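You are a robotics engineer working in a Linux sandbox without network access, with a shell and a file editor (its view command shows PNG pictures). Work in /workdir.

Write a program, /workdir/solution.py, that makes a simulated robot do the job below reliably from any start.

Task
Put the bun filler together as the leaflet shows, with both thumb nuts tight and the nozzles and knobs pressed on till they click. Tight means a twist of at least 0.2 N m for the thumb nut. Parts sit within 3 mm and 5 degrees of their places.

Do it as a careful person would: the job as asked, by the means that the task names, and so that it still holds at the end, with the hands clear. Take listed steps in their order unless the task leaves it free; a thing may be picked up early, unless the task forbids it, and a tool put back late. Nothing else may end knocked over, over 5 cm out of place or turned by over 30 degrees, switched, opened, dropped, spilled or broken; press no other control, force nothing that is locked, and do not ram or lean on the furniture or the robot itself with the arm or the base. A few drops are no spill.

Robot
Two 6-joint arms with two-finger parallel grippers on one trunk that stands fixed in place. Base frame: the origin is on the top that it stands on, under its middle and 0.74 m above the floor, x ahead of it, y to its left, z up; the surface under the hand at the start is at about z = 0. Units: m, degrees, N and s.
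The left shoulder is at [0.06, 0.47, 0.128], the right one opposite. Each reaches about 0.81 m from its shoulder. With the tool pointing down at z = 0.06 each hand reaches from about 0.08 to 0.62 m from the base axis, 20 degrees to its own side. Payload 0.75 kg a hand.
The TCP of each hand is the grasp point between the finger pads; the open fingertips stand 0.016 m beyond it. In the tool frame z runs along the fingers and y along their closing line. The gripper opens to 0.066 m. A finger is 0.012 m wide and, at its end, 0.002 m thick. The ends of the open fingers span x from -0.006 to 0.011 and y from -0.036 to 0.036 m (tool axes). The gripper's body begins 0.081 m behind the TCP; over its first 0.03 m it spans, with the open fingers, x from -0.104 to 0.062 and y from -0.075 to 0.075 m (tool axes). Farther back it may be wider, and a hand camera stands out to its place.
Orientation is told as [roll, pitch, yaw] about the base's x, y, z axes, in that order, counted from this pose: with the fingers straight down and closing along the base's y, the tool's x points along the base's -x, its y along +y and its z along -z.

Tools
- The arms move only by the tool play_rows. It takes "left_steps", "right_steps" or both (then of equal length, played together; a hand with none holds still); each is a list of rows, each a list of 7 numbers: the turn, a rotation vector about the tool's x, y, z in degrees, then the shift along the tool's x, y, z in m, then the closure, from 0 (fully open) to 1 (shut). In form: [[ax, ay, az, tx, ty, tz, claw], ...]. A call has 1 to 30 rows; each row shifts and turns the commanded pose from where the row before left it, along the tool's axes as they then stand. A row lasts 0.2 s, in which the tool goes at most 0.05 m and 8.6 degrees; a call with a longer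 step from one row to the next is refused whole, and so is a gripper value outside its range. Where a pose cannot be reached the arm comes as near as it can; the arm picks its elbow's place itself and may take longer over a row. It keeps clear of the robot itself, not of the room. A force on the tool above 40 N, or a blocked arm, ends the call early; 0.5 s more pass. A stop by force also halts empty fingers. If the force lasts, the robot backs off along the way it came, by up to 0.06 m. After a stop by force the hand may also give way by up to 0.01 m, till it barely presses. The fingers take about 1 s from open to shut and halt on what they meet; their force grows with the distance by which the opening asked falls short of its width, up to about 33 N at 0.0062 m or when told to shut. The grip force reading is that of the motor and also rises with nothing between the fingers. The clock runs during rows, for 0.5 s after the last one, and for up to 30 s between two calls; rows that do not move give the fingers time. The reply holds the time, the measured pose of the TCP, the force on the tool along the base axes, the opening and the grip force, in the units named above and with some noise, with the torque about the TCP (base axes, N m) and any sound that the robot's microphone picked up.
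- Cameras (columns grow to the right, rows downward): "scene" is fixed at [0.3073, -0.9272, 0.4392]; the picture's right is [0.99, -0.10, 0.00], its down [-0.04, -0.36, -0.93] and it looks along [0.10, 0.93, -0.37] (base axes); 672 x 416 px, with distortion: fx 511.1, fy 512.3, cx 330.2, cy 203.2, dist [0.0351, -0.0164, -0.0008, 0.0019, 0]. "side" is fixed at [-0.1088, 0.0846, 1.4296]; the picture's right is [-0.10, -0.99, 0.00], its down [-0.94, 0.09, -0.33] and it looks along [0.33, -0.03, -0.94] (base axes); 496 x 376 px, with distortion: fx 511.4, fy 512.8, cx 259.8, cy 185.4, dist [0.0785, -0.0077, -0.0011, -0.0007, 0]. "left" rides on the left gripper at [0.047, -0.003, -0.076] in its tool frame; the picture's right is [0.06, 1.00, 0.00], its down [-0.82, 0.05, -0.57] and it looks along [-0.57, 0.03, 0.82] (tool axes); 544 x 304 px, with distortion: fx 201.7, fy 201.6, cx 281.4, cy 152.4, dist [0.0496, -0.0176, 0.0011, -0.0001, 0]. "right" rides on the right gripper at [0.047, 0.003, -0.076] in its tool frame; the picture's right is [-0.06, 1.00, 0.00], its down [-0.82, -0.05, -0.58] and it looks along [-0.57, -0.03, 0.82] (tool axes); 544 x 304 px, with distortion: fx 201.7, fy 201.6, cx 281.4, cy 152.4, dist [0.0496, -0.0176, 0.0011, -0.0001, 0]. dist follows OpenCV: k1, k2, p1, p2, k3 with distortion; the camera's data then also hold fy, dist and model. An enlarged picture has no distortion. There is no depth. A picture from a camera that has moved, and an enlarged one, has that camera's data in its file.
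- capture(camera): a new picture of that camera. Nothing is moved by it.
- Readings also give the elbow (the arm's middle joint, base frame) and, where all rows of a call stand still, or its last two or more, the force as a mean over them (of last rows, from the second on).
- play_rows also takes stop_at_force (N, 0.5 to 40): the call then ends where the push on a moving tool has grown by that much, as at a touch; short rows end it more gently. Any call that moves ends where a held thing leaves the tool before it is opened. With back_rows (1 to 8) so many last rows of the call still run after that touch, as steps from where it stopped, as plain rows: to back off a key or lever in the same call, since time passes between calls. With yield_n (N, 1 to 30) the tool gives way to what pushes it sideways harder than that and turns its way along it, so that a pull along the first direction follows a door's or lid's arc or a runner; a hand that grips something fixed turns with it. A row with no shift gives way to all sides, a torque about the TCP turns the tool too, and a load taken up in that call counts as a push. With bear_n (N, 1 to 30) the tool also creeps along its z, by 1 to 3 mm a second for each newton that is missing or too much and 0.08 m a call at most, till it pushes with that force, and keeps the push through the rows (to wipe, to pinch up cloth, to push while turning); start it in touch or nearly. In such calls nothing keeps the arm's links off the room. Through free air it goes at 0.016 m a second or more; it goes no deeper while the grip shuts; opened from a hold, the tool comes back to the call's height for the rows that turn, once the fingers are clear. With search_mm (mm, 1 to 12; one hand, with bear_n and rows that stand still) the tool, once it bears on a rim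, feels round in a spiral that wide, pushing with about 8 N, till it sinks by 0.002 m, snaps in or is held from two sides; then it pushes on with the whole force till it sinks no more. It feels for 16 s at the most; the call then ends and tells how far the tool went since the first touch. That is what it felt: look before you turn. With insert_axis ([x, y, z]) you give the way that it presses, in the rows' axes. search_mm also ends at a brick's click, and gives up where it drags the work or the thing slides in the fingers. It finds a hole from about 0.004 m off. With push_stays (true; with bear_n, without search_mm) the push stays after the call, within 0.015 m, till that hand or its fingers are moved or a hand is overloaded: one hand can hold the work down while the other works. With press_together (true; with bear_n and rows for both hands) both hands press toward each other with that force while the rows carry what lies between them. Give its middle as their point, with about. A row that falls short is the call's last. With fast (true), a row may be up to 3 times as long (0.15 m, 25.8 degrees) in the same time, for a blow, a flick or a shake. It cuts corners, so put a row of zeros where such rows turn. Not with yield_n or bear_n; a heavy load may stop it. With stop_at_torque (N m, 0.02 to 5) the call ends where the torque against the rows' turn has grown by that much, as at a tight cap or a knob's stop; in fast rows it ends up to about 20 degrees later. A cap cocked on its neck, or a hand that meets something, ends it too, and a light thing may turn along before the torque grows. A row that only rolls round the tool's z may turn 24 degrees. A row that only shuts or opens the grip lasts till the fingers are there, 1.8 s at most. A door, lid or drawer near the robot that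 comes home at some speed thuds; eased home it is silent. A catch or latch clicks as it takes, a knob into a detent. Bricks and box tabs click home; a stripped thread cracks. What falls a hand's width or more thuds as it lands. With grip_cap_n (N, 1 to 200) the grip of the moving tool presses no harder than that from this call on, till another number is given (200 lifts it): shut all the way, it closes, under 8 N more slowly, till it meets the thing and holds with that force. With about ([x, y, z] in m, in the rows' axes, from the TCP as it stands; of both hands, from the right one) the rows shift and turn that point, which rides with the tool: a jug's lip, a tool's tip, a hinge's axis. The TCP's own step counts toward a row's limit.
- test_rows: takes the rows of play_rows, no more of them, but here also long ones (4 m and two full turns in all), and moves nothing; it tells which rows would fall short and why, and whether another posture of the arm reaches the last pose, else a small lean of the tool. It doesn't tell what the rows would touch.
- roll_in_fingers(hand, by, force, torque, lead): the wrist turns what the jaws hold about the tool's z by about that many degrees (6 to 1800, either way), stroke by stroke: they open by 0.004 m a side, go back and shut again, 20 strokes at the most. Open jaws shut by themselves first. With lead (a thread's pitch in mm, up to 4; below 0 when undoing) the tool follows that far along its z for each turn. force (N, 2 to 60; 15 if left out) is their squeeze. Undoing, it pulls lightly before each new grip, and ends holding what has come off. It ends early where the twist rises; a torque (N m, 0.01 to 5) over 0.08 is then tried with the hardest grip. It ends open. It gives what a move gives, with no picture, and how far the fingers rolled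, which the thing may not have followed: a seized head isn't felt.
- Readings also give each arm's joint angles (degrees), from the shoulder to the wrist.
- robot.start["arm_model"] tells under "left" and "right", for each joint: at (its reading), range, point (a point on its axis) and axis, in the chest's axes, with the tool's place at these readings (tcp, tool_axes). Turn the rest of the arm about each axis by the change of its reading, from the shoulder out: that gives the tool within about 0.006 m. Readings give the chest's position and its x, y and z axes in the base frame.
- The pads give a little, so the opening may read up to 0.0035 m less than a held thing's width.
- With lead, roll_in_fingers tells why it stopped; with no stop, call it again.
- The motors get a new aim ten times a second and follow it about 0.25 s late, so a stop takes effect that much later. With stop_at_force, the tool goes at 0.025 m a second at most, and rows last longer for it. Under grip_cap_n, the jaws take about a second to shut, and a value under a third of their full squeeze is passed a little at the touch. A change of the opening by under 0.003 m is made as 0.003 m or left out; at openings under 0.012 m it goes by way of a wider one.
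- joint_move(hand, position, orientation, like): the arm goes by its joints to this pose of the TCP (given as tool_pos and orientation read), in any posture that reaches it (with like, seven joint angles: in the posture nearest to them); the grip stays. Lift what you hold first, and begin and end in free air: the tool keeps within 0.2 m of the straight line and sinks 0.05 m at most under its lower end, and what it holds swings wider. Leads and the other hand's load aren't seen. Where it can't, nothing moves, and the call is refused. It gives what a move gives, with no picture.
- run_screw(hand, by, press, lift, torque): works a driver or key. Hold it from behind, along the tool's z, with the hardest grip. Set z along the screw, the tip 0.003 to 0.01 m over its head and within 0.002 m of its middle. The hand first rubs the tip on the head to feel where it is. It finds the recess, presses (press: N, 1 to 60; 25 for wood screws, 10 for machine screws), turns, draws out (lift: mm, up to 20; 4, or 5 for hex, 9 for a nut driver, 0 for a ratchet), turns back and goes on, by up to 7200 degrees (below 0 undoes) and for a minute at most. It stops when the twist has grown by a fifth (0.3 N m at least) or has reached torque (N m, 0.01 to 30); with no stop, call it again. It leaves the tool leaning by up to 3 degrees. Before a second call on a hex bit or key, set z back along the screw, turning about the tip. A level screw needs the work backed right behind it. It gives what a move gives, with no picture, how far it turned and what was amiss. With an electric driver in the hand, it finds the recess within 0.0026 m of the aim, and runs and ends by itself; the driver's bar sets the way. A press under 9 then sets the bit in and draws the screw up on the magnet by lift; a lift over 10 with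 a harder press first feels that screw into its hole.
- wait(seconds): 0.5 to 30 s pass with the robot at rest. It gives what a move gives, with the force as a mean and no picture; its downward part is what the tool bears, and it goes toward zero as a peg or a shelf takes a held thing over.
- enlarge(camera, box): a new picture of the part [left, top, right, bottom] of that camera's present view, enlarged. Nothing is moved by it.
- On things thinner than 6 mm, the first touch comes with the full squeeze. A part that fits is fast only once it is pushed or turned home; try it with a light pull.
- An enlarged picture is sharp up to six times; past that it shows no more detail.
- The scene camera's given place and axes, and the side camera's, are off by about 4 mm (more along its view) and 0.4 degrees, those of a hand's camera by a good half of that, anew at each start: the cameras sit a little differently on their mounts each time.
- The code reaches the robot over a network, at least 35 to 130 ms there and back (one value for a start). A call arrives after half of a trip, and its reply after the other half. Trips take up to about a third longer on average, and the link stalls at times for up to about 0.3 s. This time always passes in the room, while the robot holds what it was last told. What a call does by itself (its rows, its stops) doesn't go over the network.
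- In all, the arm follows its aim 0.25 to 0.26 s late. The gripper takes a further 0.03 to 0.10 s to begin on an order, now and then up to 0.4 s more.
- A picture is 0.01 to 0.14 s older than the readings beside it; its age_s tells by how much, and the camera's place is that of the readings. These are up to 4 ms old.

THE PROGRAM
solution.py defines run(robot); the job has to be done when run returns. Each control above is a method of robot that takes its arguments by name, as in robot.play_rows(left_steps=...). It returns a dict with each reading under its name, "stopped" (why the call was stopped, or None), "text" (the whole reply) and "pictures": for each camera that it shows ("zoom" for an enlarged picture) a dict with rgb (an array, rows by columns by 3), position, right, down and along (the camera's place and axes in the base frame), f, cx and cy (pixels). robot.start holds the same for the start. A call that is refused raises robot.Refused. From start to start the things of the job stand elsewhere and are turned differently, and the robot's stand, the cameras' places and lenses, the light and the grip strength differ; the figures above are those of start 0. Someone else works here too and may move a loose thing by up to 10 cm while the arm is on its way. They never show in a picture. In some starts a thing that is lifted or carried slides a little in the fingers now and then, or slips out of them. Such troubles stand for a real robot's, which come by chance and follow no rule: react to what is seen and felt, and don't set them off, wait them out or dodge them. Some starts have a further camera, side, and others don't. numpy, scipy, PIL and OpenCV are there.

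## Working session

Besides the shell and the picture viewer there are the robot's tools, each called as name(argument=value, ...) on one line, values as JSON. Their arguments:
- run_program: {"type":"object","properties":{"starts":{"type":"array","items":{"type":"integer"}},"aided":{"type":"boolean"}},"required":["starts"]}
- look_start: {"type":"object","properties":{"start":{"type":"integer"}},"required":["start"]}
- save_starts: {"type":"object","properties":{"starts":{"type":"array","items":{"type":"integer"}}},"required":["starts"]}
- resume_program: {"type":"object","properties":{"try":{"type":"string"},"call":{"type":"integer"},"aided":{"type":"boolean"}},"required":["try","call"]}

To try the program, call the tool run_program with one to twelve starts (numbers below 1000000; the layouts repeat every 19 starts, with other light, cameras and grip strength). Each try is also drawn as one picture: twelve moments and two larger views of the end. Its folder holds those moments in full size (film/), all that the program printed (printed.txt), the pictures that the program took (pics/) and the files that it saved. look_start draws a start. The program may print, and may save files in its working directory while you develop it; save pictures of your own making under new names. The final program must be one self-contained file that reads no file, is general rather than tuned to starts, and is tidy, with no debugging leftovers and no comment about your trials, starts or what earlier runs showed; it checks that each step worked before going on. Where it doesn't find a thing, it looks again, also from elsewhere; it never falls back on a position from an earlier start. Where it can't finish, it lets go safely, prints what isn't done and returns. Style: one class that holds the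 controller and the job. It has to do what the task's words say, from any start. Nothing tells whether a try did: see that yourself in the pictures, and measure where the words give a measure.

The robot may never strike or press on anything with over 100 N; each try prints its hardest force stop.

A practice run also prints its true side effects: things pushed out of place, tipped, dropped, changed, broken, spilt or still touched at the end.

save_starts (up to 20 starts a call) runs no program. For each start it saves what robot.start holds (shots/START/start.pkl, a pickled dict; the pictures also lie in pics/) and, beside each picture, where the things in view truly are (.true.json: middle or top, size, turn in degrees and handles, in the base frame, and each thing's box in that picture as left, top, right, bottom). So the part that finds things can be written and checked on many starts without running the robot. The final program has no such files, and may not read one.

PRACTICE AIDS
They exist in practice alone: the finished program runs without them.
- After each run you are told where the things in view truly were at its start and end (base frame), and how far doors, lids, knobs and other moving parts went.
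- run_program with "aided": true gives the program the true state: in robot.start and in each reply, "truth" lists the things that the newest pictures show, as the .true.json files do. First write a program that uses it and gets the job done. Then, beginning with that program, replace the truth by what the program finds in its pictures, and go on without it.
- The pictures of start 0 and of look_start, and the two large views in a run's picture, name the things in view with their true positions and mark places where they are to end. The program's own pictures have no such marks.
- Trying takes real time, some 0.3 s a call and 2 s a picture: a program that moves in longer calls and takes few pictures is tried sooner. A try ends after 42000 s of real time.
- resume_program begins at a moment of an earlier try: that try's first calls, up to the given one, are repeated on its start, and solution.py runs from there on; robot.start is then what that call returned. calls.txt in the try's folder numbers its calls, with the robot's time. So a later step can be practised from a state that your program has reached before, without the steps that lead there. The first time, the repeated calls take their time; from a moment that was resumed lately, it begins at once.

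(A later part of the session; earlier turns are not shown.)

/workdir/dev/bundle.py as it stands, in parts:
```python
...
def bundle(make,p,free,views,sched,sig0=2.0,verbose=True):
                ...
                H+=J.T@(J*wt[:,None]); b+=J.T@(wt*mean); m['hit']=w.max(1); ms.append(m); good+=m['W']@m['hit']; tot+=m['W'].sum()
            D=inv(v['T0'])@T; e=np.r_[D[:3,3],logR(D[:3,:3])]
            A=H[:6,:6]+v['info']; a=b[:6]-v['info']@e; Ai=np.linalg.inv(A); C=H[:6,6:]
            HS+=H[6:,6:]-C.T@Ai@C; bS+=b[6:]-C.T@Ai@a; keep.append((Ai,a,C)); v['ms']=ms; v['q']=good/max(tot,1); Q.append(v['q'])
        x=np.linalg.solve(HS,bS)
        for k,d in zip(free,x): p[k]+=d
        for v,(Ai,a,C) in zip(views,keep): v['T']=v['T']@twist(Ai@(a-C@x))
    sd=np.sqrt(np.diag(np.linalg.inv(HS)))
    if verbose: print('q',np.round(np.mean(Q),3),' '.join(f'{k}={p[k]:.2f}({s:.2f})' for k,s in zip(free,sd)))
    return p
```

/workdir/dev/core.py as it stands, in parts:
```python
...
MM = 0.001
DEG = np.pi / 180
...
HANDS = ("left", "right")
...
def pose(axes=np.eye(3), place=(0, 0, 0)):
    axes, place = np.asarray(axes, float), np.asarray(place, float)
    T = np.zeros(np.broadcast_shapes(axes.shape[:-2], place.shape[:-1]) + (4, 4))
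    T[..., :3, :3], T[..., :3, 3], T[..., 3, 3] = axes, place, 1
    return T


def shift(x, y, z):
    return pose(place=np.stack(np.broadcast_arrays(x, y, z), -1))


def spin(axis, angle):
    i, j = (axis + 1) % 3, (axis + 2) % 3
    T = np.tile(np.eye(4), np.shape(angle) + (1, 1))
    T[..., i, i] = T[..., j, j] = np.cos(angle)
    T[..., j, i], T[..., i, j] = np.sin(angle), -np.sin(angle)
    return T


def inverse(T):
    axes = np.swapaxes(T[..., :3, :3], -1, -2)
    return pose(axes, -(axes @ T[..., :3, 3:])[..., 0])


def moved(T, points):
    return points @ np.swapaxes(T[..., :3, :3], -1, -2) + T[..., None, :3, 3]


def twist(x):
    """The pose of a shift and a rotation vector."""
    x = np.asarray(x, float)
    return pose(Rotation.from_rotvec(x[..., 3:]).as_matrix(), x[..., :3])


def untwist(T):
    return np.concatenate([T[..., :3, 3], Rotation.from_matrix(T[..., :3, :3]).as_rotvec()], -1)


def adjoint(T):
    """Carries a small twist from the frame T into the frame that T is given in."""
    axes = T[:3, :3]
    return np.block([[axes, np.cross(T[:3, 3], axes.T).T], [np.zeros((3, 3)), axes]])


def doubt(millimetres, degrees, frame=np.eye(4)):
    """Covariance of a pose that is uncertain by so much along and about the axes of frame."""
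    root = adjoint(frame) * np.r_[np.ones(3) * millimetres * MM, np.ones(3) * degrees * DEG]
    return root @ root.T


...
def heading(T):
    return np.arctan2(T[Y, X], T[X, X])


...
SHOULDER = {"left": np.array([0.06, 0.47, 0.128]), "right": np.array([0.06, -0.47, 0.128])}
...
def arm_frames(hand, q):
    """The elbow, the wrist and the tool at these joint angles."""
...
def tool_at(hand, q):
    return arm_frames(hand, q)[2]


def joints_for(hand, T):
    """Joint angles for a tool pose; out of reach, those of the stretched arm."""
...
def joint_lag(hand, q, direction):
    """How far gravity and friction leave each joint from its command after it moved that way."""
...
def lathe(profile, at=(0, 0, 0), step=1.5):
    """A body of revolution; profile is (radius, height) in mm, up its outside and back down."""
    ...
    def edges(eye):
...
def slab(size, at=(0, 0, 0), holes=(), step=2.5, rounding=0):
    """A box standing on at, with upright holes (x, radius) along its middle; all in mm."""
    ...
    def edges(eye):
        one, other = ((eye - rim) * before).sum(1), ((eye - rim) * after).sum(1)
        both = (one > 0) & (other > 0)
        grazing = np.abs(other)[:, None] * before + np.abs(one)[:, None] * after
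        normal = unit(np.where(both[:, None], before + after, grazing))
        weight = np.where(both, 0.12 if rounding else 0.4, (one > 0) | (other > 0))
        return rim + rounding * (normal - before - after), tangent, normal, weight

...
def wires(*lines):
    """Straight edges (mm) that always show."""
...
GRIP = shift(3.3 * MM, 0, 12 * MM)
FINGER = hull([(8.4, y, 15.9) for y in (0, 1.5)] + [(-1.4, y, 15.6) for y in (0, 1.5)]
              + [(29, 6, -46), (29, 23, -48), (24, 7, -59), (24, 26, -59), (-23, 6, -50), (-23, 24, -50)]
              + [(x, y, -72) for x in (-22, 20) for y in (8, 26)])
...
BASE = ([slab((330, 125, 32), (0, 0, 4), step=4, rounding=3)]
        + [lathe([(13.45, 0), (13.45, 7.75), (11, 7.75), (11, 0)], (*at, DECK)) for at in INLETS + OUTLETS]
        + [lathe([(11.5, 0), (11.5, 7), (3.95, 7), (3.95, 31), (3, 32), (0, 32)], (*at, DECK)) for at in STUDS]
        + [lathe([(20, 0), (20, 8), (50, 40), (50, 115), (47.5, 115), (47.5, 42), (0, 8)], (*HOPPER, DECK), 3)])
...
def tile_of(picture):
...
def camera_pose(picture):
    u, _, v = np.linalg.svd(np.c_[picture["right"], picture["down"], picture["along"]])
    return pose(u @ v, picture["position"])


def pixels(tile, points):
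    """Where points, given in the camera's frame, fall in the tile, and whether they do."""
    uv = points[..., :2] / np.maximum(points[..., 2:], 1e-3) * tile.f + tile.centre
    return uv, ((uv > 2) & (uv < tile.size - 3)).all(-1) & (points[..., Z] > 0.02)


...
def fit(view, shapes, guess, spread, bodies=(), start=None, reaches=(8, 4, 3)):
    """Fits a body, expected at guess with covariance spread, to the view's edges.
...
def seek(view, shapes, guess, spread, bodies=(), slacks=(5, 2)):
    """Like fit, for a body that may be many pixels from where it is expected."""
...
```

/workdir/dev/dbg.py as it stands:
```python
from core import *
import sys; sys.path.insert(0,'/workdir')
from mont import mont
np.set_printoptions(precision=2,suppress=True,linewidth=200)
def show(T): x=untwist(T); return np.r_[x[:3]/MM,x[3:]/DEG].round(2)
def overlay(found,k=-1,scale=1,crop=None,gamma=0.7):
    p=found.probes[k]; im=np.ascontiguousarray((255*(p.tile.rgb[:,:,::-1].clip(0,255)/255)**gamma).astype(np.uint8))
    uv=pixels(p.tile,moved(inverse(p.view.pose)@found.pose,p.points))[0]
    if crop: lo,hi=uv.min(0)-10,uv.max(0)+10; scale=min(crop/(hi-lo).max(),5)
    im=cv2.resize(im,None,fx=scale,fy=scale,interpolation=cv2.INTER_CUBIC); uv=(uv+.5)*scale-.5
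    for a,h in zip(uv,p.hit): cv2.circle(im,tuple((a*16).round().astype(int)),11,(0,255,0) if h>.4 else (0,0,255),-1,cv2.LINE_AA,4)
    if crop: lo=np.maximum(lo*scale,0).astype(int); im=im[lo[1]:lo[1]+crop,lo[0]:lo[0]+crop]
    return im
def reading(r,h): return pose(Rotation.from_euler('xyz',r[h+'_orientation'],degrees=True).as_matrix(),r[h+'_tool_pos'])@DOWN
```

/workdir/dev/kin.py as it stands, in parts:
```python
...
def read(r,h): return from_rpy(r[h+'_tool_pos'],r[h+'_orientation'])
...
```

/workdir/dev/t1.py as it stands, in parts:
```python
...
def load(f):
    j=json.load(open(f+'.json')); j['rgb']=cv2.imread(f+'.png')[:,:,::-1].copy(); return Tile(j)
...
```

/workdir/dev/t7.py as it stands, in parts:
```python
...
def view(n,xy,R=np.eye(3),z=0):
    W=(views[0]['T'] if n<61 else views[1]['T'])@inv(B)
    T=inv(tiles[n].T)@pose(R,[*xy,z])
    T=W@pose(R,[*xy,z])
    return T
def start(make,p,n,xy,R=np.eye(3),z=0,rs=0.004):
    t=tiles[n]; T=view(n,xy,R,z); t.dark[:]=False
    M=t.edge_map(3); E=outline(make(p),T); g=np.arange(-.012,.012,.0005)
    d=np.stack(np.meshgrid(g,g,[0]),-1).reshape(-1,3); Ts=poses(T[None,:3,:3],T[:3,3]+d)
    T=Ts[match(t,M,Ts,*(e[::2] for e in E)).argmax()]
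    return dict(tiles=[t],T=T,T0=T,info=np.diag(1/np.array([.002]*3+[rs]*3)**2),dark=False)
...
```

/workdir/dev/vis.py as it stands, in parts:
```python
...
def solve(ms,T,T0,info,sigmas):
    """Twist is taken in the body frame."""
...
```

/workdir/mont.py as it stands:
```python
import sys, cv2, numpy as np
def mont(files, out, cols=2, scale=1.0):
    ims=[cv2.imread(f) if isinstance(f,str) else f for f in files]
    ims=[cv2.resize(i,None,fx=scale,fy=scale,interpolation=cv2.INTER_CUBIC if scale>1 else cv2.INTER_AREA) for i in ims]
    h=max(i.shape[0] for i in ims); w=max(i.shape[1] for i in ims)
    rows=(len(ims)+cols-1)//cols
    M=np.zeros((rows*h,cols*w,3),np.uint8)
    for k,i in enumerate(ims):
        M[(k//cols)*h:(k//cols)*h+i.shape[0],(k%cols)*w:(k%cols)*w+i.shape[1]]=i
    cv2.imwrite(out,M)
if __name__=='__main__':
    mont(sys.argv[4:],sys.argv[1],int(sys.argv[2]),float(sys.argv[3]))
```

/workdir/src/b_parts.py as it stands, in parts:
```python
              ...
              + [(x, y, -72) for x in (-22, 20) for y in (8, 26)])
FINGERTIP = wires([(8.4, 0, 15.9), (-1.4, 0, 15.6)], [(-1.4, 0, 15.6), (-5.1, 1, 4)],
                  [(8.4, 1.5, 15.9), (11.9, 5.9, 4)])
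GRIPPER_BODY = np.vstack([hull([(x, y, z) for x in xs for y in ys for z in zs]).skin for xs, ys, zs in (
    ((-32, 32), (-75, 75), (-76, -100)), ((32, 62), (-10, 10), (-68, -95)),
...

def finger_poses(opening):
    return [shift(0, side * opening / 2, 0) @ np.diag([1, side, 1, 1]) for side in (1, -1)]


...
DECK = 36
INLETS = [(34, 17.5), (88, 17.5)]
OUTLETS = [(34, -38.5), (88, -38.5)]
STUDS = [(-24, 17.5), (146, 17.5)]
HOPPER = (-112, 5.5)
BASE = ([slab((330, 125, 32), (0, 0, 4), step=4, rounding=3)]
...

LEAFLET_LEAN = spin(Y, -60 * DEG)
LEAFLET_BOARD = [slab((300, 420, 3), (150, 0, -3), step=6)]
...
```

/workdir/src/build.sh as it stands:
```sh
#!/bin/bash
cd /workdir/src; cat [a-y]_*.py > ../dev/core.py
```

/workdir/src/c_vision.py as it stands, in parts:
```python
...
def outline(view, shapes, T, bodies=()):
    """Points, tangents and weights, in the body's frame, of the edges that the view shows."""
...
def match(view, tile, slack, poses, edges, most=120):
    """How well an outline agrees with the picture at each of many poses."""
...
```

```bash
cd /workdir; cat runs/006_start0/solution.py | tail -22; python3 - <<'E'
import re
p='src/b_parts.py'; s=open(p).read()
a=s.index('FINGERTIP = '); b=s.index('GRIPPER_BODY')
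s=s[:a]+'''OPEN_FINGERTIPS = [wires(*[[(x, side * (33 + y), z) for x, y, z in line] for side in (1, -1) for line in (
    ((8.4, 0, 15.9), (-1.4, 0, 15.6)), ((-1.4, 0, 15.6), (-8.97, 1.9, -8)), ((8.4, 2.18, 15.9), (13.89, 10, -8)))])]
'''+s[b:]
open(p,'w').write(s)
E
src/build.sh; cat dev/t6.py | head -40
```

```text
        log.append(dict(tag=tag,h=h,cmd=cmd[h].copy(),r={k:v for k,v in r.items() if k!='text'},P=P))
    jm('left',tool('left',[0.3,0.45,0.28])); jm('right',tool('right',[0.3,-0.3,0.28]))
    B=np.array(robot.start['truth'][0]['centre']); B[2]=0
    rng=np.random.default_rng(1)
    for h in ('right','left'):
        n=0
        while n<22:
            p=np.array([rng.uniform(0.2,0.44),rng.uniform(-0.25,0.25),rng.uniform(0.2,0.27)])
            if n>=14: p=B+[rng.uniform(-0.05,0.02),rng.uniform(-0.12,-0.05),rng.uniform(0.11,0.14)]
            if n>=14 and h=='left': break
            T=tool(h,p,rng.uniform(-10,30) if n<14 else rng.uniform(0,15),rng.uniform(-70,70),rng.uniform(-15,15) if n<14 else 0)
            if h=='left' and p[2]<0.22: continue
            q=np.degrees(ik(h,T))
            if q[2]<25 or q[4]>120: continue
            c=T[:3,3]+T[:3,:3]@[0.047,0,-0.076]; al=T[:3,:3]@[-0.45,0,0.89]
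            tgt=B+[0,-0.03,0.03]-c
            if n<14 and tgt@al/np.linalg.norm(tgt)<0.9: continue
            if n==14: go(h,tool(h,B+[-0.03,-0.1,0.22]))
            r=go(h,T); shoot(h,r,'base'); n+=1
        go(h,pose(cmd[h][:3,:3],[*cmd[h][:2,3],0.25]))
        go(h,tool(h,[0.3,0.45 if h=='left' else -0.4,0.28]))
    pickle.dump(log,open('log.pkl','wb'))
from vis import *
import pickle,sys
np.set_printoptions(precision=2,suppress=True,linewidth=220)
out=pickle.load(open('obs.pkl','rb'))
def skew(v): return np.array([[0,-v[2],v[1]],[v[2],0,-v[0]],[-v[1],v[0],0]])
def shift(p): # twist about origin p -> at 0
    A=np.eye(6); A[:3,3:]=skew(p); return A
for st in (0,19,3):
  for h in ('right','left'):
    O=[o for o in out if o['st']==st and o['h']==h]
    rows=[]
    for o in O:
        Ct=o['B']@inv(o['T']); Tr=o['Tr']; Tt=Ct@inv(o['Cr'])@Tr
        q=ik(h,Tr); 
        if q[2]<np.radians(15): continue
        e=np.r_[Tt[:3,3]-Tr[:3,3],logR(Tt[:3,:3]@Tr[:3,:3].T)]
        J=jac(h,q); R=Tr[:3,:3]; RB=o['B'][:3,:3]
        A=shift(o['B'][:3,3]-Tr[:3,3])@np.kron(np.eye(2),RB)
        C=A@np.linalg.inv(o['H']+np.eye(6))@A.T*2+np.diag([.0003]*3+[.001]*3)**2
        Jp=J*np.array([1,1,1,0,0,0])[:,None]; Jr=J-Jp
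        F=np.c_[Jp,Jr,np.kron(np.eye(2),R),A[:,[0,1,5]]]
        rows.append((e,F,C,q,ik(h,o['cmd']),J,o))
    s0=np.r_[[.02]*6,[.06]*6,[.003]*3,[.005]*3,.0005,.0005,.005]
    w=np.ones(len(rows))
    for it in range(8):
        H=np.diag(1/s0**2); b=0
        for (e,F,C,*_),wi in zip(rows,w): Ci=np.linalg.inv(C)*wi; H=H+F.T@Ci@F; b=b+F.T@Ci@e
        x=np.linalg.solve(H,b)
        m=np.array([(e-F@x)@np.linalg.solve(C,e-F@x) for e,F,C,*_ in rows]); w=1/(1+m/20)
    print(st,h,'pos',np.degrees(x[:6]),'rot',np.degrees(x[6:12]),'cam',x[12:15]*1000,np.degrees(x[15:18]))
    Rs=np.array([np.r_[(e-F@x)[:3]*1000,np.degrees((e-F@x)[3:])] for e,F,*_ in rows]); print('   med abs res',np.median(np.abs(Rs),0),'chi',np.median(m))
    if (st,h)==(0,'right'):
        for (e,F,C,q,qc,J,o),mi in zip(rows,m):
            r=e-F@x; A=Rz(q[0]).T
            print(o['i'],'res',A@r[:3]*1000,np.degrees(A@r[3:]),'sd',np.sqrt(np.diag(C))*[1e3,1e3,1e3,57,57,57],'lag',np.degrees(q-qc),'%.0f'%mi)
```

```bash
cd /workdir/dev; cat > t14.py <<'E'
from dbg import *
import pickle,time
out=pickle.load(open('obs.pkl','rb'))
Ls={st:pickle.load(open(f'../runs/006_start{st}/log.pkl','rb')) for st in (0,19,3)}
res=[]
for st in Ls:
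  for h in HANDS:
    L=Ls[st]; Cs=np.array([untwist(inverse(reading(l['r'],h))@camera_pose(l['P'][0])) for l in L if l['h']==h]); C0=twist(Cs.mean(0))
    l=[l for l in L if l['h']==h][0]
    F=seek(Record(pose=C0,tiles=[tile_of(p) for p in l['P']],bodies=[]),OPEN_FINGERTIPS,np.eye(4),doubt(4,.25)).pose
    C=inverse(F)@C0
    for o in out:
        if o['st']!=st or o['h']!=h: continue
        l=L[o['i']]; v=Record(pose=C,tiles=[tile_of(p) for p in l['P']],bodies=[([FINGER],T) for T in finger_poses(.066)])
        t0=time.time(); f=fit(v,BASE,C@o['T'],doubt(10,3),reaches=(5,4,3)); t0=time.time()-t0
        res.append(dict(st=st,h=h,i=o['i'],C=C,C0=C0,seen=inverse(C)@f.pose,H=f.information,q=f.quality,n=f.extent,B=o['B'],qa=joints_for(h,reading(l['r'],h)),qb=joints_for(h,camera_pose(l['P'][0])@inverse(C0)),qc=joints_for(h,l['cmd'])))
print(t0,np.array([r['q'] for r in res]))
pickle.dump(res,open('obs2.pkl','wb'))
E
python3 t14.py; cat > t15.py <<'E'
from dbg import *
import pickle
from scipy.optimize import least_squares
res=pickle.load(open('obs2.pkl','rb'))
def grav(h,q):
    e,w,t=arm_frames(h,q); S=SHOULDER[h]; u=np.array([np.cos(q[0]),np.sin(q[0])])
    re,rw,rt=[(T[:2,3]-S[:2])@u for T in (e,w,t)]; lat=np.cross(np.r_[u,0],t[:3,3]-w[:3,3])[2]
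    return np.array([0,rw,rw-re,lat,rt-rw,0])
for key,extra in (('qa',''),('qb',''),('qb','g'),('qb','b'),('qb','s')):
  tot=[]
  for st in (0,19,3):
    R=[r for r in res if r['st']==st and r['qb'][2]>20*DEG]
    def model(x,r):
        k=HANDS.index(r['h']); p=x[3+18*k:21+18*k]; q=r[key]; dq=p[:6].copy()
        if extra=='g': dq+=p[12:]*grav(r['h'],q)*2
        if extra=='b': dq+=p[12:]*np.clip((q-r['qc']-joint_lag(r['h'],q,0))/(joint_lag(r['h'],q,-1)-joint_lag(r['h'],q,0)),-1,1)
        if extra=='s': dq+=p[12:]*(q-np.array([(1 if k else -1),0,1.5,0,1.2,0]))
        cam=tool_at(r['h'],q+dq)@GRIP@twist(p[6:12])@inverse(GRIP)@r['C']; B=shift(x[0],x[1],0)@spin(Z,x[2])
        return cam,B
    for r in R:
        A=adjoint(inverse(r['seen'])); r['W']=np.linalg.inv(np.linalg.cholesky(np.linalg.inv(r['H']+np.eye(6))*2+A@doubt(.25,.06)@A.T))
    s0=np.r_[1,1,1,[*np.array([1,1,1,3,3,3])*DEG,*[.6*MM]*3,*[.3*DEG]*3,*[.5*DEG]*6]*2]
    def f(x):
        o=[]
        for r in R: cam,B=model(x,r); o.append(r['W']@untwist(inverse(cam@r['seen'])@B))
        return np.r_[np.concatenate(o),x/s0]
    x0=np.zeros(39); x0[:3]=[*R[0]['B'][:2,3],heading(R[0]['B'])]
    s=least_squares(f,x0,loss='soft_l1',f_scale=2,x_scale=s0.clip(max=.01)); x=s.x
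    E=np.array([show(inverse(GRIP)@r['C']@r['seen']@inverse(B)@cam@inverse(r['C'])@GRIP) for r in R for cam,B in [model(x,r)]])
    print(key,extra,st,'cost %.0f'%s.cost,'base',x[:2]*1000,round(x[2]/DEG,2),'med',np.median(np.abs(E),0))
    if key=='qb' and st!=19:
        for k in (0,1): p=x[3+18*k:21+18*k]; print('      ',p[:6]/DEG,p[6:9]/MM,p[9:12]/DEG,p[12:]/DEG if extra else '')
E
python3 t15.py
```

```text
0.040410757064819336 [0.56 0.52 0.54 0.48 0.45 0.55 0.53 0.49 0.52 0.62 0.53 0.57 0.53 0.51 0.5  0.47 0.4  0.5  0.5  0.4  0.47 0.53 0.47 0.51 0.5  0.52 0.52 0.52 0.54 0.49 0.42 0.4  0.43 0.46 0.44 0.47 0.58 0.55 0.55
 0.49 0.44 0.56 0.54 0.51 0.56 0.64 0.54 0.59 0.55 0.52 0.49 0.46 0.39 0.48 0.48 0.41 0.49 0.54 0.48 0.48 0.5  0.51 0.49 0.5  0.53 0.52 0.39 0.41 0.42 0.44 0.45 0.45 0.37 0.37 0.39 0.36 0.36 0.42
 0.36 0.45 0.33 0.33 0.36 0.34 0.44 0.37 0.37 0.44 0.41 0.4  0.47 0.42 0.46 0.54 0.43 0.5  0.43 0.42 0.41 0.48 0.51 0.45 0.47 0.46 0.47 0.51 0.5  0.46]
qa  0 cost 274 base [408.79   7.68] -89.4 med [0.58 1.08 0.7  0.29 0.21 0.11]
qa  19 cost 256 base [408.83   7.16] -89.45 med [0.65 0.88 0.68 0.21 0.21 0.1 ]
qa  3 cost 227 base [403.16 -30.02] -90.08 med [0.53 0.55 0.58 0.17 0.18 0.08]
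qb  0 cost 289 base [409.34   7.18] -89.44 med [0.65 1.12 0.73 0.32 0.17 0.11]
       [ 1.12 -0.46  0.44 -1.92 -0.62 -2.37] [-0.56  0.29 -0.15] [ 0.4   0.02 -0.03] 
       [-1.18 -0.27  0.1   3.15 -1.47  1.54] [-0.22  0.23 -0.93] [-0.15 -0.07  0.01] 
qb  19 cost 245 base [408.1    7.76] -89.36 med [0.64 0.77 0.62 0.23 0.19 0.09]
qb  3 cost 238 base [403.31 -29.8 ] -90.07 med [0.59 0.59 0.66 0.19 0.19 0.08]
       [ 1.13 -0.67  0.68 -2.7  -1.31  0.64] [-0.98 -0.4  -0.84] [0.01 0.16 0.01] 
       [-0.95  0.07 -0.39  2.02 -0.49 -0.51] [-0.23  0.12 -0.1 ] [-0.03 -0.02 -0.01] 
qb g 0 cost 278 base [408.46   6.51] -89.43 med [0.62 1.1  0.72 0.31 0.13 0.11]
       [ 1.02 -0.72  0.57 -1.93 -0.71 -2.45] [-0.65 -0.01 -0.18] [ 0.36  0.05 -0.02] [-0.    0.25 -0.01 -0.12 -0.17  0.  ]
       [-1.14 -0.93  0.26  3.12 -1.49  1.56] [-0.27  0.24 -0.29] [-0.17 -0.03  0.01] [-0.    0.43  0.22 -0.7   0.11  0.  ]
qb g 19 cost 242 base [407.55   7.56] -89.36 med [0.61 0.81 0.66 0.21 0.15 0.09]
qb g 3 cost 219 base [401.79 -29.41] -90.01 med [0.54 0.64 0.63 0.16 0.21 0.08]
       [ 1.03 -1.76  1.   -2.73 -1.47  0.53] [-1.51 -0.67 -0.38] [-0.07  0.29  0.01] [-0.    0.88  0.27 -0.53 -0.18  0.  ]
       [-0.82 -0.34 -0.09  2.02 -0.55 -0.44] [-0.33  0.23  0.01] [-0.07  0.03 -0.01] [-0.    0.28 -0.13 -0.25 -0.3   0.  ]
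qb b 0 cost 275 base [409.06   7.41] -89.43 med [0.68 1.08 0.63 0.32 0.18 0.11]
       [ 1.08 -0.5   0.48 -1.85 -0.64 -2.43] [-0.21  0.07 -0.1 ] [ 0.44  0.07 -0.02] [-0.06 -0.01  0.03 -0.01 -0.04 -0.05]
       [-1.13 -0.33  0.13  3.15 -1.45  1.58] [-0.35  0.33 -0.58] [-0.14 -0.06  0.01] [ 0.   -0.03  0.    0.03  0.   -0.01]
qb b 19 cost 240 base [407.83   8.07] -89.36 med [0.57 0.78 0.6  0.23 0.18 0.08]
qb b 3 cost 231 base [403.25 -29.44] -90.08 med [0.57 0.61 0.58 0.19 0.18 0.08]
       [ 1.15 -0.72  0.69 -2.74 -1.28  0.68] [-0.83 -0.31 -0.59] [-0.03  0.18  0.01] [-0.05 -0.03  0.02  0.01  0.01 -0.04]
       [-0.92  0.1  -0.42  2.02 -0.51 -0.44] [-0.27  0.14 -0.21] [-0.03 -0.   -0.01] [-0.01 -0.   -0.02 -0.   -0.02  0.03]
qb s 0 cost 256 base [407.37   8.08] -89.37 med [0.49 1.08 0.73 0.29 0.14 0.08]
       [ 0.99 -0.9   0.87 -1.86 -0.57 -2.56] [-0.67 -0.29  0.56] [ 0.43 -0.   -0.02] [ 0.64  0.06 -0.24  0.04 -0.08 -0.  ]
       [-0.94 -0.51  0.13  3.12 -1.27  1.7 ] [-0.39  0.29  0.28] [-0.18 -0.07  0.01] [ 0.15  0.23  0.06 -0.25 -0.09 -0.05]
qb s 19 cost 228 base [406.85   8.23] -89.33 med [0.48 0.85 0.55 0.21 0.16 0.08]
qb s 3 cost 199 base [400.99 -29.39] -90.01 med [0.46 0.77 0.61 0.16 0.21 0.06]
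       [ 0.97 -1.13  1.02 -2.73 -1.19  0.45] [-1.49 -0.75  0.17] [-0.05  0.12  0.01] [ 0.55  0.66  0.16 -0.05  0.07 -0.05]
       [-0.68 -0.28 -0.03  2.   -0.6  -0.35] [-0.37  0.23  0.06] [-0.07  0.01 -0.01] [ 0.31  0.32  0.13 -0.05  0.2  -0.01]
```

```bash
cd /workdir/dev; cat > t16.py <<'E'
from dbg import *
import pickle
res=pickle.load(open('obs2.pkl','rb'))
ims=[]
for st,i,k in ((0,3,1),(0,16,1),(3,25,1),(3,18,0)):
    r=[r for r in res if r['st']==st and r['i']==i][0]; l=pickle.load(open(f'../runs/006_start{st}/log.pkl','rb'))[i]
    v=Record(pose=r['C'],tiles=[tile_of(p) for p in l['P']],bodies=[([FINGER],T) for T in finger_poses(.066)])
    f=fit(v,BASE,r['C']@r['seen'],doubt(10,3),reaches=(3,))
    ims.append(overlay(f,k,1.7,gamma=1.0))
mont(ims,'../v/a.png',2,1)
E
python3 t16.py
```

```text
(no output)
```

View /workdir/v/a.png

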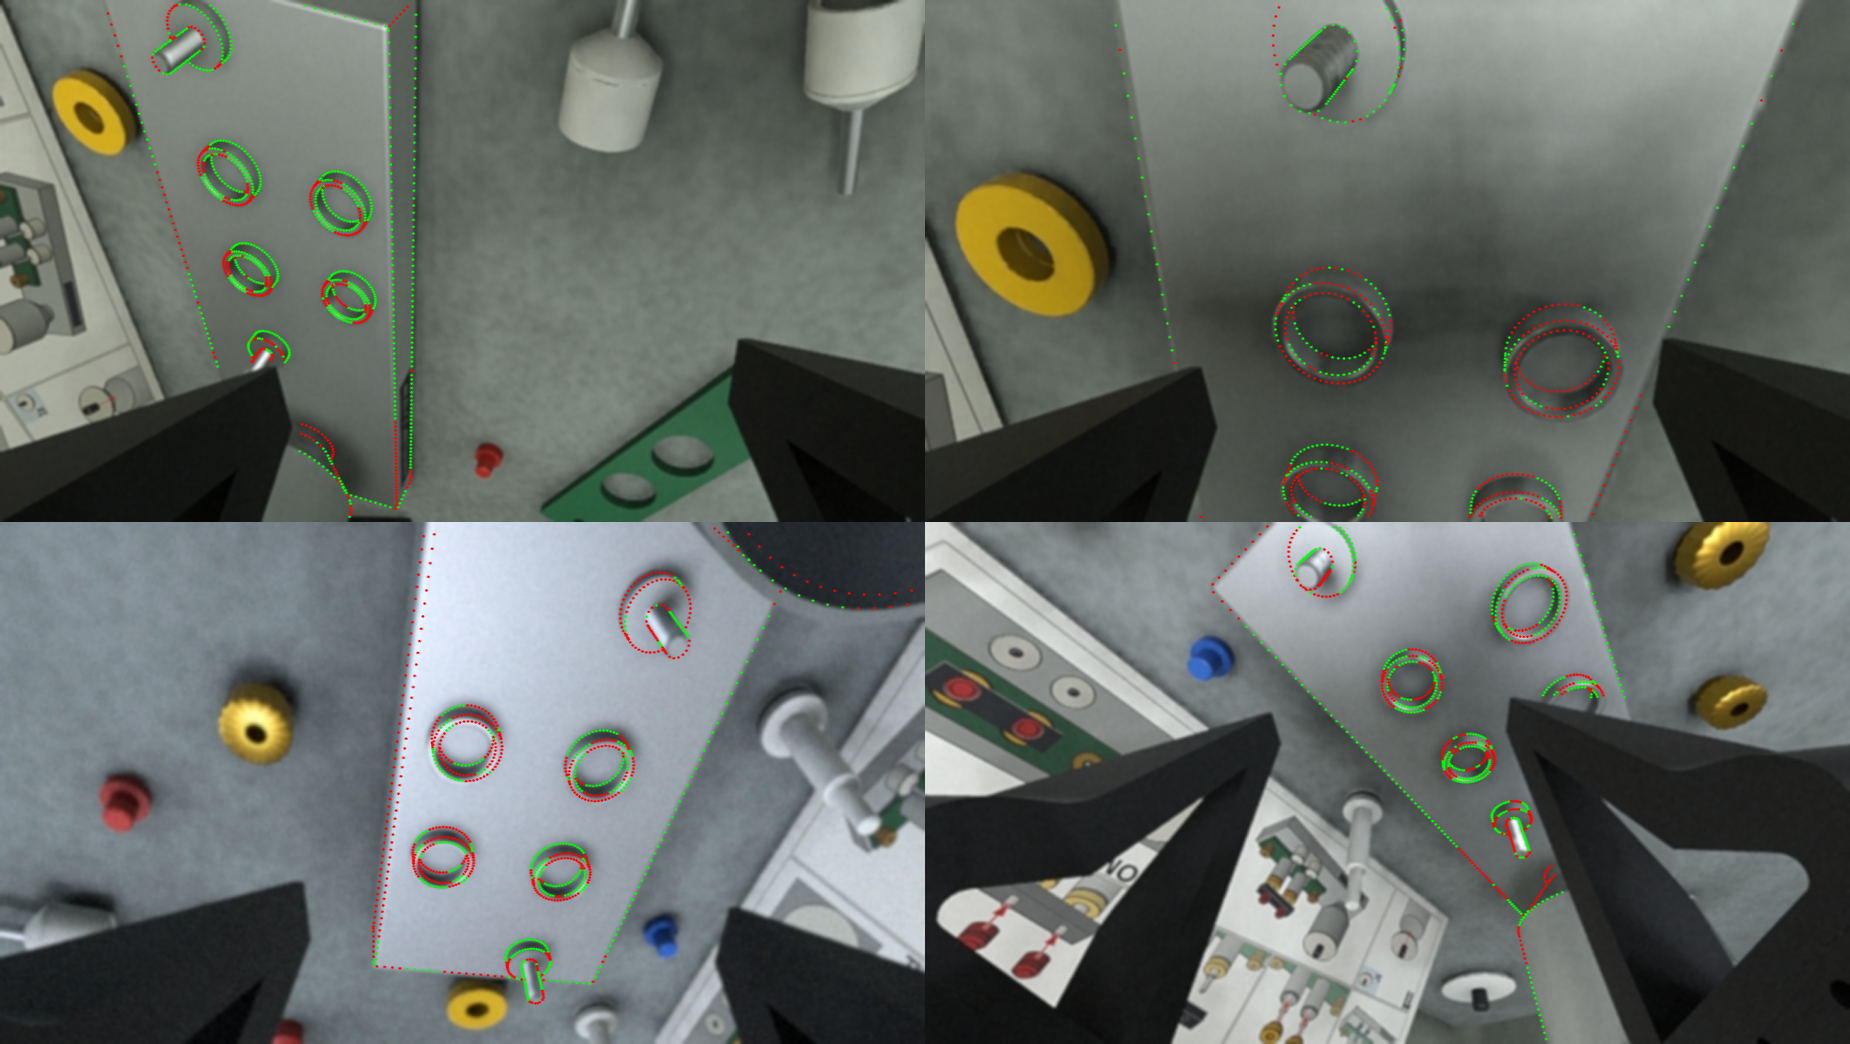

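```bash
cd /workdir/dev; cat > t17.py <<'E'
from dbg import *
import pickle
res=pickle.load(open('obs2.pkl','rb'))
for st in (0,19,3):
  L=pickle.load(open(f'../runs/006_start{st}/log.pkl','rb'))
  for h in HANDS:
    Q=[]
    for r in [r for r in res if r['st']==st and r['h']==h][:14:2]:
        v=Record(pose=r['C'],tiles=[tile_of(p) for p in L[r['i']]['P']],bodies=[([FINGER],T) for T in finger_poses(.066)])
        f0=[t.f for t in v.tiles]; q=[]
        for s in (.96,.98,.99,1,1.01,1.02,1.04):
            for t,f in zip(v.tiles,f0): t.f=f*s
            T=r['seen'].copy(); T[2,3]*=s
            q.append(fit(v,BASE,r['C']@T,doubt(10,3),reaches=(10,6,4,3,3)).quality)
        Q.append(q+[r['q']])
    print(st,h,f0[0],np.mean(Q,0)*100)
E
python3 t17.py
```

```text
0 left 205.4 [51.39 52.14 52.33 52.29 51.88 51.39 50.16 52.12]
0 right 205.4 [47.04 48.22 48.14 48.   47.85 47.3  46.06 47.94]
19 left 205.4 [53.   53.73 53.88 53.73 53.52 53.05 51.84 53.66]
19 right 205.4 [46.14 47.26 47.57 47.46 47.08 46.42 44.67 47.37]
3 left 205.4 [36.38 37.01 37.28 37.37 37.21 36.86 35.76 37.29]
3 right 205.4 [41.85 42.75 42.94 42.64 42.4  42.11 41.1  42.62]
```

```bash
cd /workdir/dev; cat > bundle2.py <<'E'
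from dbg import *
from scipy.spatial import cKDTree
def allpts(shapes,eye): return np.vstack([s.edges(eye)[0] for s in shapes])
def bundle(make,p,free,obs,rounds=6,reach=3,sig0=0.5,blur=0.8,verbose=True):
    """obs: Records with view, guess, spread, T, bodies"""
    p=dict(p); p0=dict(p)
    for it in range(rounds):
        S=make(Record(**p)); Sd=[make(Record(**{**p,k:p[k]+1e-3})) for k in free]
        n=len(free); H=np.eye(n)/sig0**2; b=np.array([p0[k]-p[k] for k in free])/sig0**2; Q=[]
        for o in obs:
            f=fit(o.view,S,o.guess,o.spread,getattr(o,'bodies',()),start=o.T,reaches=(reach+1,reach)); o.T=f.pose; o.found=f; Q.append(f.quality)
            if not f.probes: continue
            rel=inverse(o.view.pose)@o.T; eye=inverse(rel)[:3,3]; P=allpts(S,eye); tree=cKDTree(P)
            D=[(lambda A:(A-P)/1e-3 if A.shape==P.shape else 0*P)(allpts(s,eye)) for s in Sd]
            A=np.zeros((6+n,6+n)); g=np.zeros(6+n); pr=np.linalg.inv(o.spread); A[:6,:6]=pr; g[:6]=-pr@untwist(inverse(o.guess)@o.T)
            for q in f.probes:
                idx=tree.query(q.points)[1]; seen=moved(rel,q.points)
                miss=q.found-(pixels(q.tile,seen)[0]*q.across).sum(1)[:,None]; sh=q.trust*np.exp(-.5*(miss/blur)**2); tot=sh.sum(1)
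                w=q.weights*tot/(tot+.25)/(2*blur)**2
                r=np.c_[q.across,-(q.across*seen[:,:2]/seen[:,2:]).sum(1)]*q.tile.f/seen[:,2:]@rel[:3,:3]
                J=np.c_[r,np.cross(q.points,r),np.array([(r*d[idx]).sum(1) for d in D]).T]
                A+=J.T@(J*w[:,None]); g+=J.T@(w*(sh*miss).sum(1)/(tot+1e-12))
            K=np.linalg.solve(A[:6,:6],np.c_[A[:6,6:],g[:6]]); H+=A[6:,6:]-A[6:,:6]@K[:,:-1]; b+=g[6:]-A[6:,:6]@K[:,-1]
        d=np.linalg.solve(H,b)*1.5
        for k,x in zip(free,d): p[k]+=x
    if verbose: print('q %.3f'%np.mean(Q),' '.join(f'{k}={p[k]:.2f}({s:.2f})' for k,s in zip(free,np.sqrt(np.diag(np.linalg.inv(H))))))
    return p
E
cat > t18.py <<'E'
from bundle2 import *
import pickle
res=pickle.load(open('obs2.pkl','rb'))
def make(g):
    return ([slab((g.L,g.W,36-g.z0),(g.sx,g.sy,g.z0),step=4,rounding=g.rd)]
      +[lathe([(g.ro,0),(g.ro,g.rh),(g.ri,g.rh),(g.ri,0)],(61+s*g.rx,y,36)) for s in (-1,1) for y in (17.5,g.oy)]
      +[lathe([(g.cr,0),(g.cr,g.ch),(g.sr,g.ch),(g.sr,g.sh-g.sc),(g.sr-g.sc,g.sh),(0,g.sh)],(61+s*85,g.sty,36)) for s in (-1,1)]
      +[lathe([(g.nr,0),(g.nr,g.nh),(g.hr,g.hc),(g.hr,g.hh),(g.hi,g.hh),(g.hi,42),(0,8)],(g.hx,g.hy,36),3)])
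p=dict(L=330,W=125,z0=4,sx=0,sy=0,rd=3,ro=13.45,ri=11,rh=7.75,rx=27,oy=-38.5,cr=11.5,ch=7,sr=3.95,sh=32,sc=1,sty=17.5,nr=20,nh=8,hr=50,hc=40,hh=115,hi=47.5,hx=-112,hy=5.5)
obs=[]
for st in (0,19,3):
    L=pickle.load(open(f'../runs/006_start{st}/log.pkl','rb'))
    for r in [r for r in res if r['st']==st][(st==19)::2]:
        v=Record(pose=r['C'],tiles=[tile_of(x) for x in L[r['i']]['P']],bodies=[([FINGER],T) for T in finger_poses(.066)])
        obs.append(Record(view=v,guess=r['C']@r['seen'],T=r['C']@r['seen'],spread=doubt(10,3)))
    del L
for k in range(3): p=bundle(make,p,list(p),obs,rounds=4,reach=4,blur=1.3 if k==0 else .9,sig0=2)
mont([overlay(obs[i].found,1,1.7,gamma=1) for i in (2,9,46,49)],'../v/a.png',2,1)
E
time python3 t18.py
```

```text
q 0.499 L=327.80(0.27) W=122.68(0.20) z0=4.00(2.00) sx=0.25(0.12) sy=-0.02(0.06) rd=0.62(0.27) ro=12.96(0.02) ri=11.43(0.02) rh=6.79(0.07) rx=27.00(0.02) oy=-38.60(0.05) cr=11.45(0.04) ch=7.29(0.13) sr=3.26(0.03) sh=32.10(0.18) sc=0.62(0.13) sty=17.57(0.06) nr=19.91(0.31) nh=15.92(0.43) hr=49.57(0.08) hc=39.83(0.19) hh=115.60(0.16) hi=47.54(0.10) hx=-111.25(0.16) hy=5.20(0.14)
q 0.513 L=327.91(0.21) W=123.03(0.15) z0=4.00(2.00) sx=0.37(0.09) sy=0.07(0.05) rd=1.50(0.20) ro=13.13(0.02) ri=11.25(0.02) rh=5.35(0.07) rx=27.05(0.02) oy=-38.63(0.04) cr=11.44(0.03) ch=7.25(0.10) sr=3.40(0.03) sh=30.80(0.97) sc=-0.36(1.03) sty=17.67(0.05) nr=20.07(0.23) nh=23.57(0.48) hr=49.60(0.06) hc=39.85(0.13) hh=115.21(0.12) hi=47.27(0.08) hx=-111.04(0.12) hy=5.41(0.11)
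q 0.504 L=328.05(0.20) W=123.22(0.14) z0=4.00(2.00) sx=0.36(0.09) sy=0.22(0.05) rd=1.50(0.20) ro=13.14(0.01) ri=11.41(0.02) rh=6.24(0.05) rx=27.01(0.02) oy=-38.60(0.04) cr=11.44(0.03) ch=7.45(0.10) sr=3.42(0.03) sh=30.77(2.00) sc=-0.32(2.00) sty=17.72(0.05) nr=20.13(0.23) nh=25.02(1.09) hr=49.60(0.06) hc=39.89(0.13) hh=115.32(0.12) hi=47.32(0.07) hx=-111.21(0.12) hy=5.37(0.10)
real	1m14.418s
user	1m6.388s
sys	0m1.173s
```

```bash
cd /workdir/src; python3 - <<'E'
p='b_parts.py'; s=open(p).read()
a=s.index('HOPPER = '); b=s.index('LEAFLET_LEAN')
s=s[:a]+'''HOPPER = (-111.4, 5.4)
BASE = ([slab((328, 123.1, 32), (0.2, 0, 4), step=4, rounding=1.5)]
        + [lathe([(13.2, 0), (13.2, 7.2), (11.25, 7.2), (11.25, 0)], (*at, DECK)) for at in INLETS + OUTLETS]
        + [lathe([(11.45, 0), (11.45, 7.2), (3.6, 7.2), (3.6, 31), (2.9, 32), (0, 32)], (*at, DECK)) for at in STUDS]
        + [lathe([(20, 0), (20, 8), (49.7, 40), (49.7, 115.2), (47.4, 115.2), (47.4, 42), (0, 8)],
                 (*HOPPER, DECK), step=3)])

'''+s[b:]
s=s.replace('''

def finger_poses''','''STANDS = ([lathe([(115, 0), (115, 25), (75, 25), (75, 190), (0, 190)], (60, y, 0), 9) for y in (470, -470)]
          + [lathe([(48, 0), (48, 90), (32, 90), (32, 220), (0, 220)], step=9)])


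def finger_poses''')
open(p,'w').write(s)
p='c_vision.py'; s=open(p).read()
s+='''

def sweep(view, shapes, stance, corners, step, turns, slack, count):
    """The likeliest poses of a big body that stands on the table somewhere between two corners."""
    x, y = (a.ravel() for a in np.meshgrid(*(np.arange(low, high, step) for low, high in zip(*corners))))
    poses, scores = [], []
    for turn in turns:
        standing = spin(Z, turn) @ stance
        edges = outline(Record(pose=view.pose, bodies=[]), shapes, shift(x.mean(), y.mean(), 0) @ standing)
        trials = shift(x, y, 0) @ standing
        score = match(view, view.tiles[0], slack, trials, edges, 70)
        poses.append(trials[score.argmax()])
        scores.append(score.max())
    return [poses[i] for i in np.argsort(scores)[::-1][:count]]
'''
open(p,'w').write(s)
E
./build.sh; cd ../dev; cat > t19.py <<'E'
from dbg import *
import pickle,json,time
def undist(P):
    K=np.array([[P['f'],0,P['cx']-.5],[0,P.get('fy',P['f']),P['cy']-.5],[0,0,1]]); K2=K.copy(); K2[1,1]=P['f']
    return dict(P,rgb=cv2.undistort(P['rgb'],K,np.array(P['dist']),None,K2))
for s in range(19):
    S=pickle.load(open(f'../shots/{s}/start.pkl','rb')); tr=json.load(open(f'../shots/{s}/pics/000_scene.true.json'))['things'][0]; o=[]
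    for cam in ('scene','left','right'):
        P=undist(S['pictures'][cam]); v=Record(pose=camera_pose(P),tiles=[tile_of(P)],bodies=[])
        if cam in HANDS: v.bodies=[([FINGER],reading(S,cam)@T) for T in finger_poses(.066)]
        t0=time.time(); F=[]
        for T in sweep(v,BASE,np.eye(4),((.26,-.22),(.54,.24)),.01,np.arange(0,360,6)*DEG,4,4):
            sp=doubt((8,8,.1),(.05,.05,3))+(doubt(5,3,inverse(T)@reading(S,cam)) if cam in HANDS else doubt(5,.4,inverse(T)@v.pose))
            F.append(seek(v,BASE,T,sp))
        f=max(F,key=lambda f:f.quality)
        o.append('%s q%.2f n%4.0f %s %4.0f'%(cam,f.quality,f.extent,((f.pose[:2,3]-tr['centre'][:2])*1000).round(),(heading(f.pose)/DEG-tr['yaw']+180)%360-180))
    print(s,' | '.join(o),round(time.time()-t0,1))
E
python3 t19.py
```

```text
0 scene q0.48 n1145 [-0. -1.]    0 | left q0.51 n 612 [-6.  4.]   -3 | right q0.50 n 870 [ 10. -10.]    3 1.7
1 scene q0.46 n1148 [-0.  0.]   -0 | left q0.42 n1010 [-11.   1.]   -2 | right q0.36 n 838 [-5. -9.]   -0 1.9
2 scene q0.40 n1141 [-10.   2.]    0 | left q0.20 n 520 [ -1. -15.]  179 | right q0.37 n 771 [ 11. -32.]   -3 1.9
3 scene q0.43 n1161 [11.  5.]   -0 | left q0.37 n 527 [22. 15.]   -1 | right q0.38 n 872 [  9. -13.]   -1 2.1
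4 scene q0.51 n1161 [-5.  1.]    0 | left q0.50 n 613 [ 1. -2.]    3 | right q0.44 n 121 [  24. -324.]  177 1.6
5 scene q0.49 n1138 [1. 1.]    0 | left q0.44 n1025 [-17.   8.]   -4 | right q0.36 n 904 [  2. -18.]   -1 1.9
6 scene q0.44 n 670 [-5.  4.]    1 | left q0.47 n 516 [11.  3.]    3 | right q0.29 n 705 [ -6. -12.]   -3 1.7
7 scene q0.47 n1156 [5. 5.]   -0 | left q0.26 n 234 [87. 24.]   51 | right q0.38 n 919 [-2.  8.]   -2 1.8
8 scene q0.55 n1120 [15. -1.]   -0 | left q0.47 n 602 [13.  4.]    0 | right q0.36 n 833 [ 12. -15.]   -4 1.8
9 scene q0.36 n1158 [-1.  3.]   -0 | left q0.38 n 250 [37.  3.]    9 | right q0.39 n 731 [ 3. 14.]   -1 1.9
10 scene q0.48 n1160 [-2.  7.]   -0 | left q0.50 n 515 [ 4. 18.]    1 | right q0.42 n 893 [ -0. -11.]    2 1.9
11 scene q0.45 n 479 [  1. 219.] -177 | left q0.43 n1049 [-8. -4.]    1 | right q0.33 n 822 [-6. -0.]    0 2.3
12 scene q0.59 n1122 [ 7. -2.]   -1 | left q0.45 n 628 [4. 5.]   -1 | right q0.36 n 417 [19. -3.]   -4 2.8
13 scene q0.54 n1126 [-2. -9.]   -0 | left q0.41 n 505 [14.  5.]   -1 | right q0.55 n 869 [19. 15.]    3 2.3
14 scene q0.32 n 464 [ -3. 204.] -175 | left q0.42 n 625 [29. 11.]    5 | right q0.42 n 888 [ 1. -6.]    2 2.4
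15 scene q0.44 n1164 [-4. -3.]    0 | left q0.49 n 685 [-4. -3.]   -4 | right q0.46 n 871 [  0. -11.]    0 1.9
16 scene q0.44 n1145 [-6.  2.]    0 | left q0.50 n 914 [-23.  -5.]    1 | right q0.33 n 812 [ 13. -16.]   -2 2.4
17 scene q0.48 n1137 [ 3. -3.]   -0 | left q0.48 n 649 [-6. 10.]   -0 | right q0.43 n 857 [ 2. -0.]   -4 1.8
18 scene q0.36 n1139 [-0. -1.]   -1 | left q0.45 n 656 [ 4. 10.]   -1 | right q0.24 n 766 [22.  6.]   -2 1.6
```

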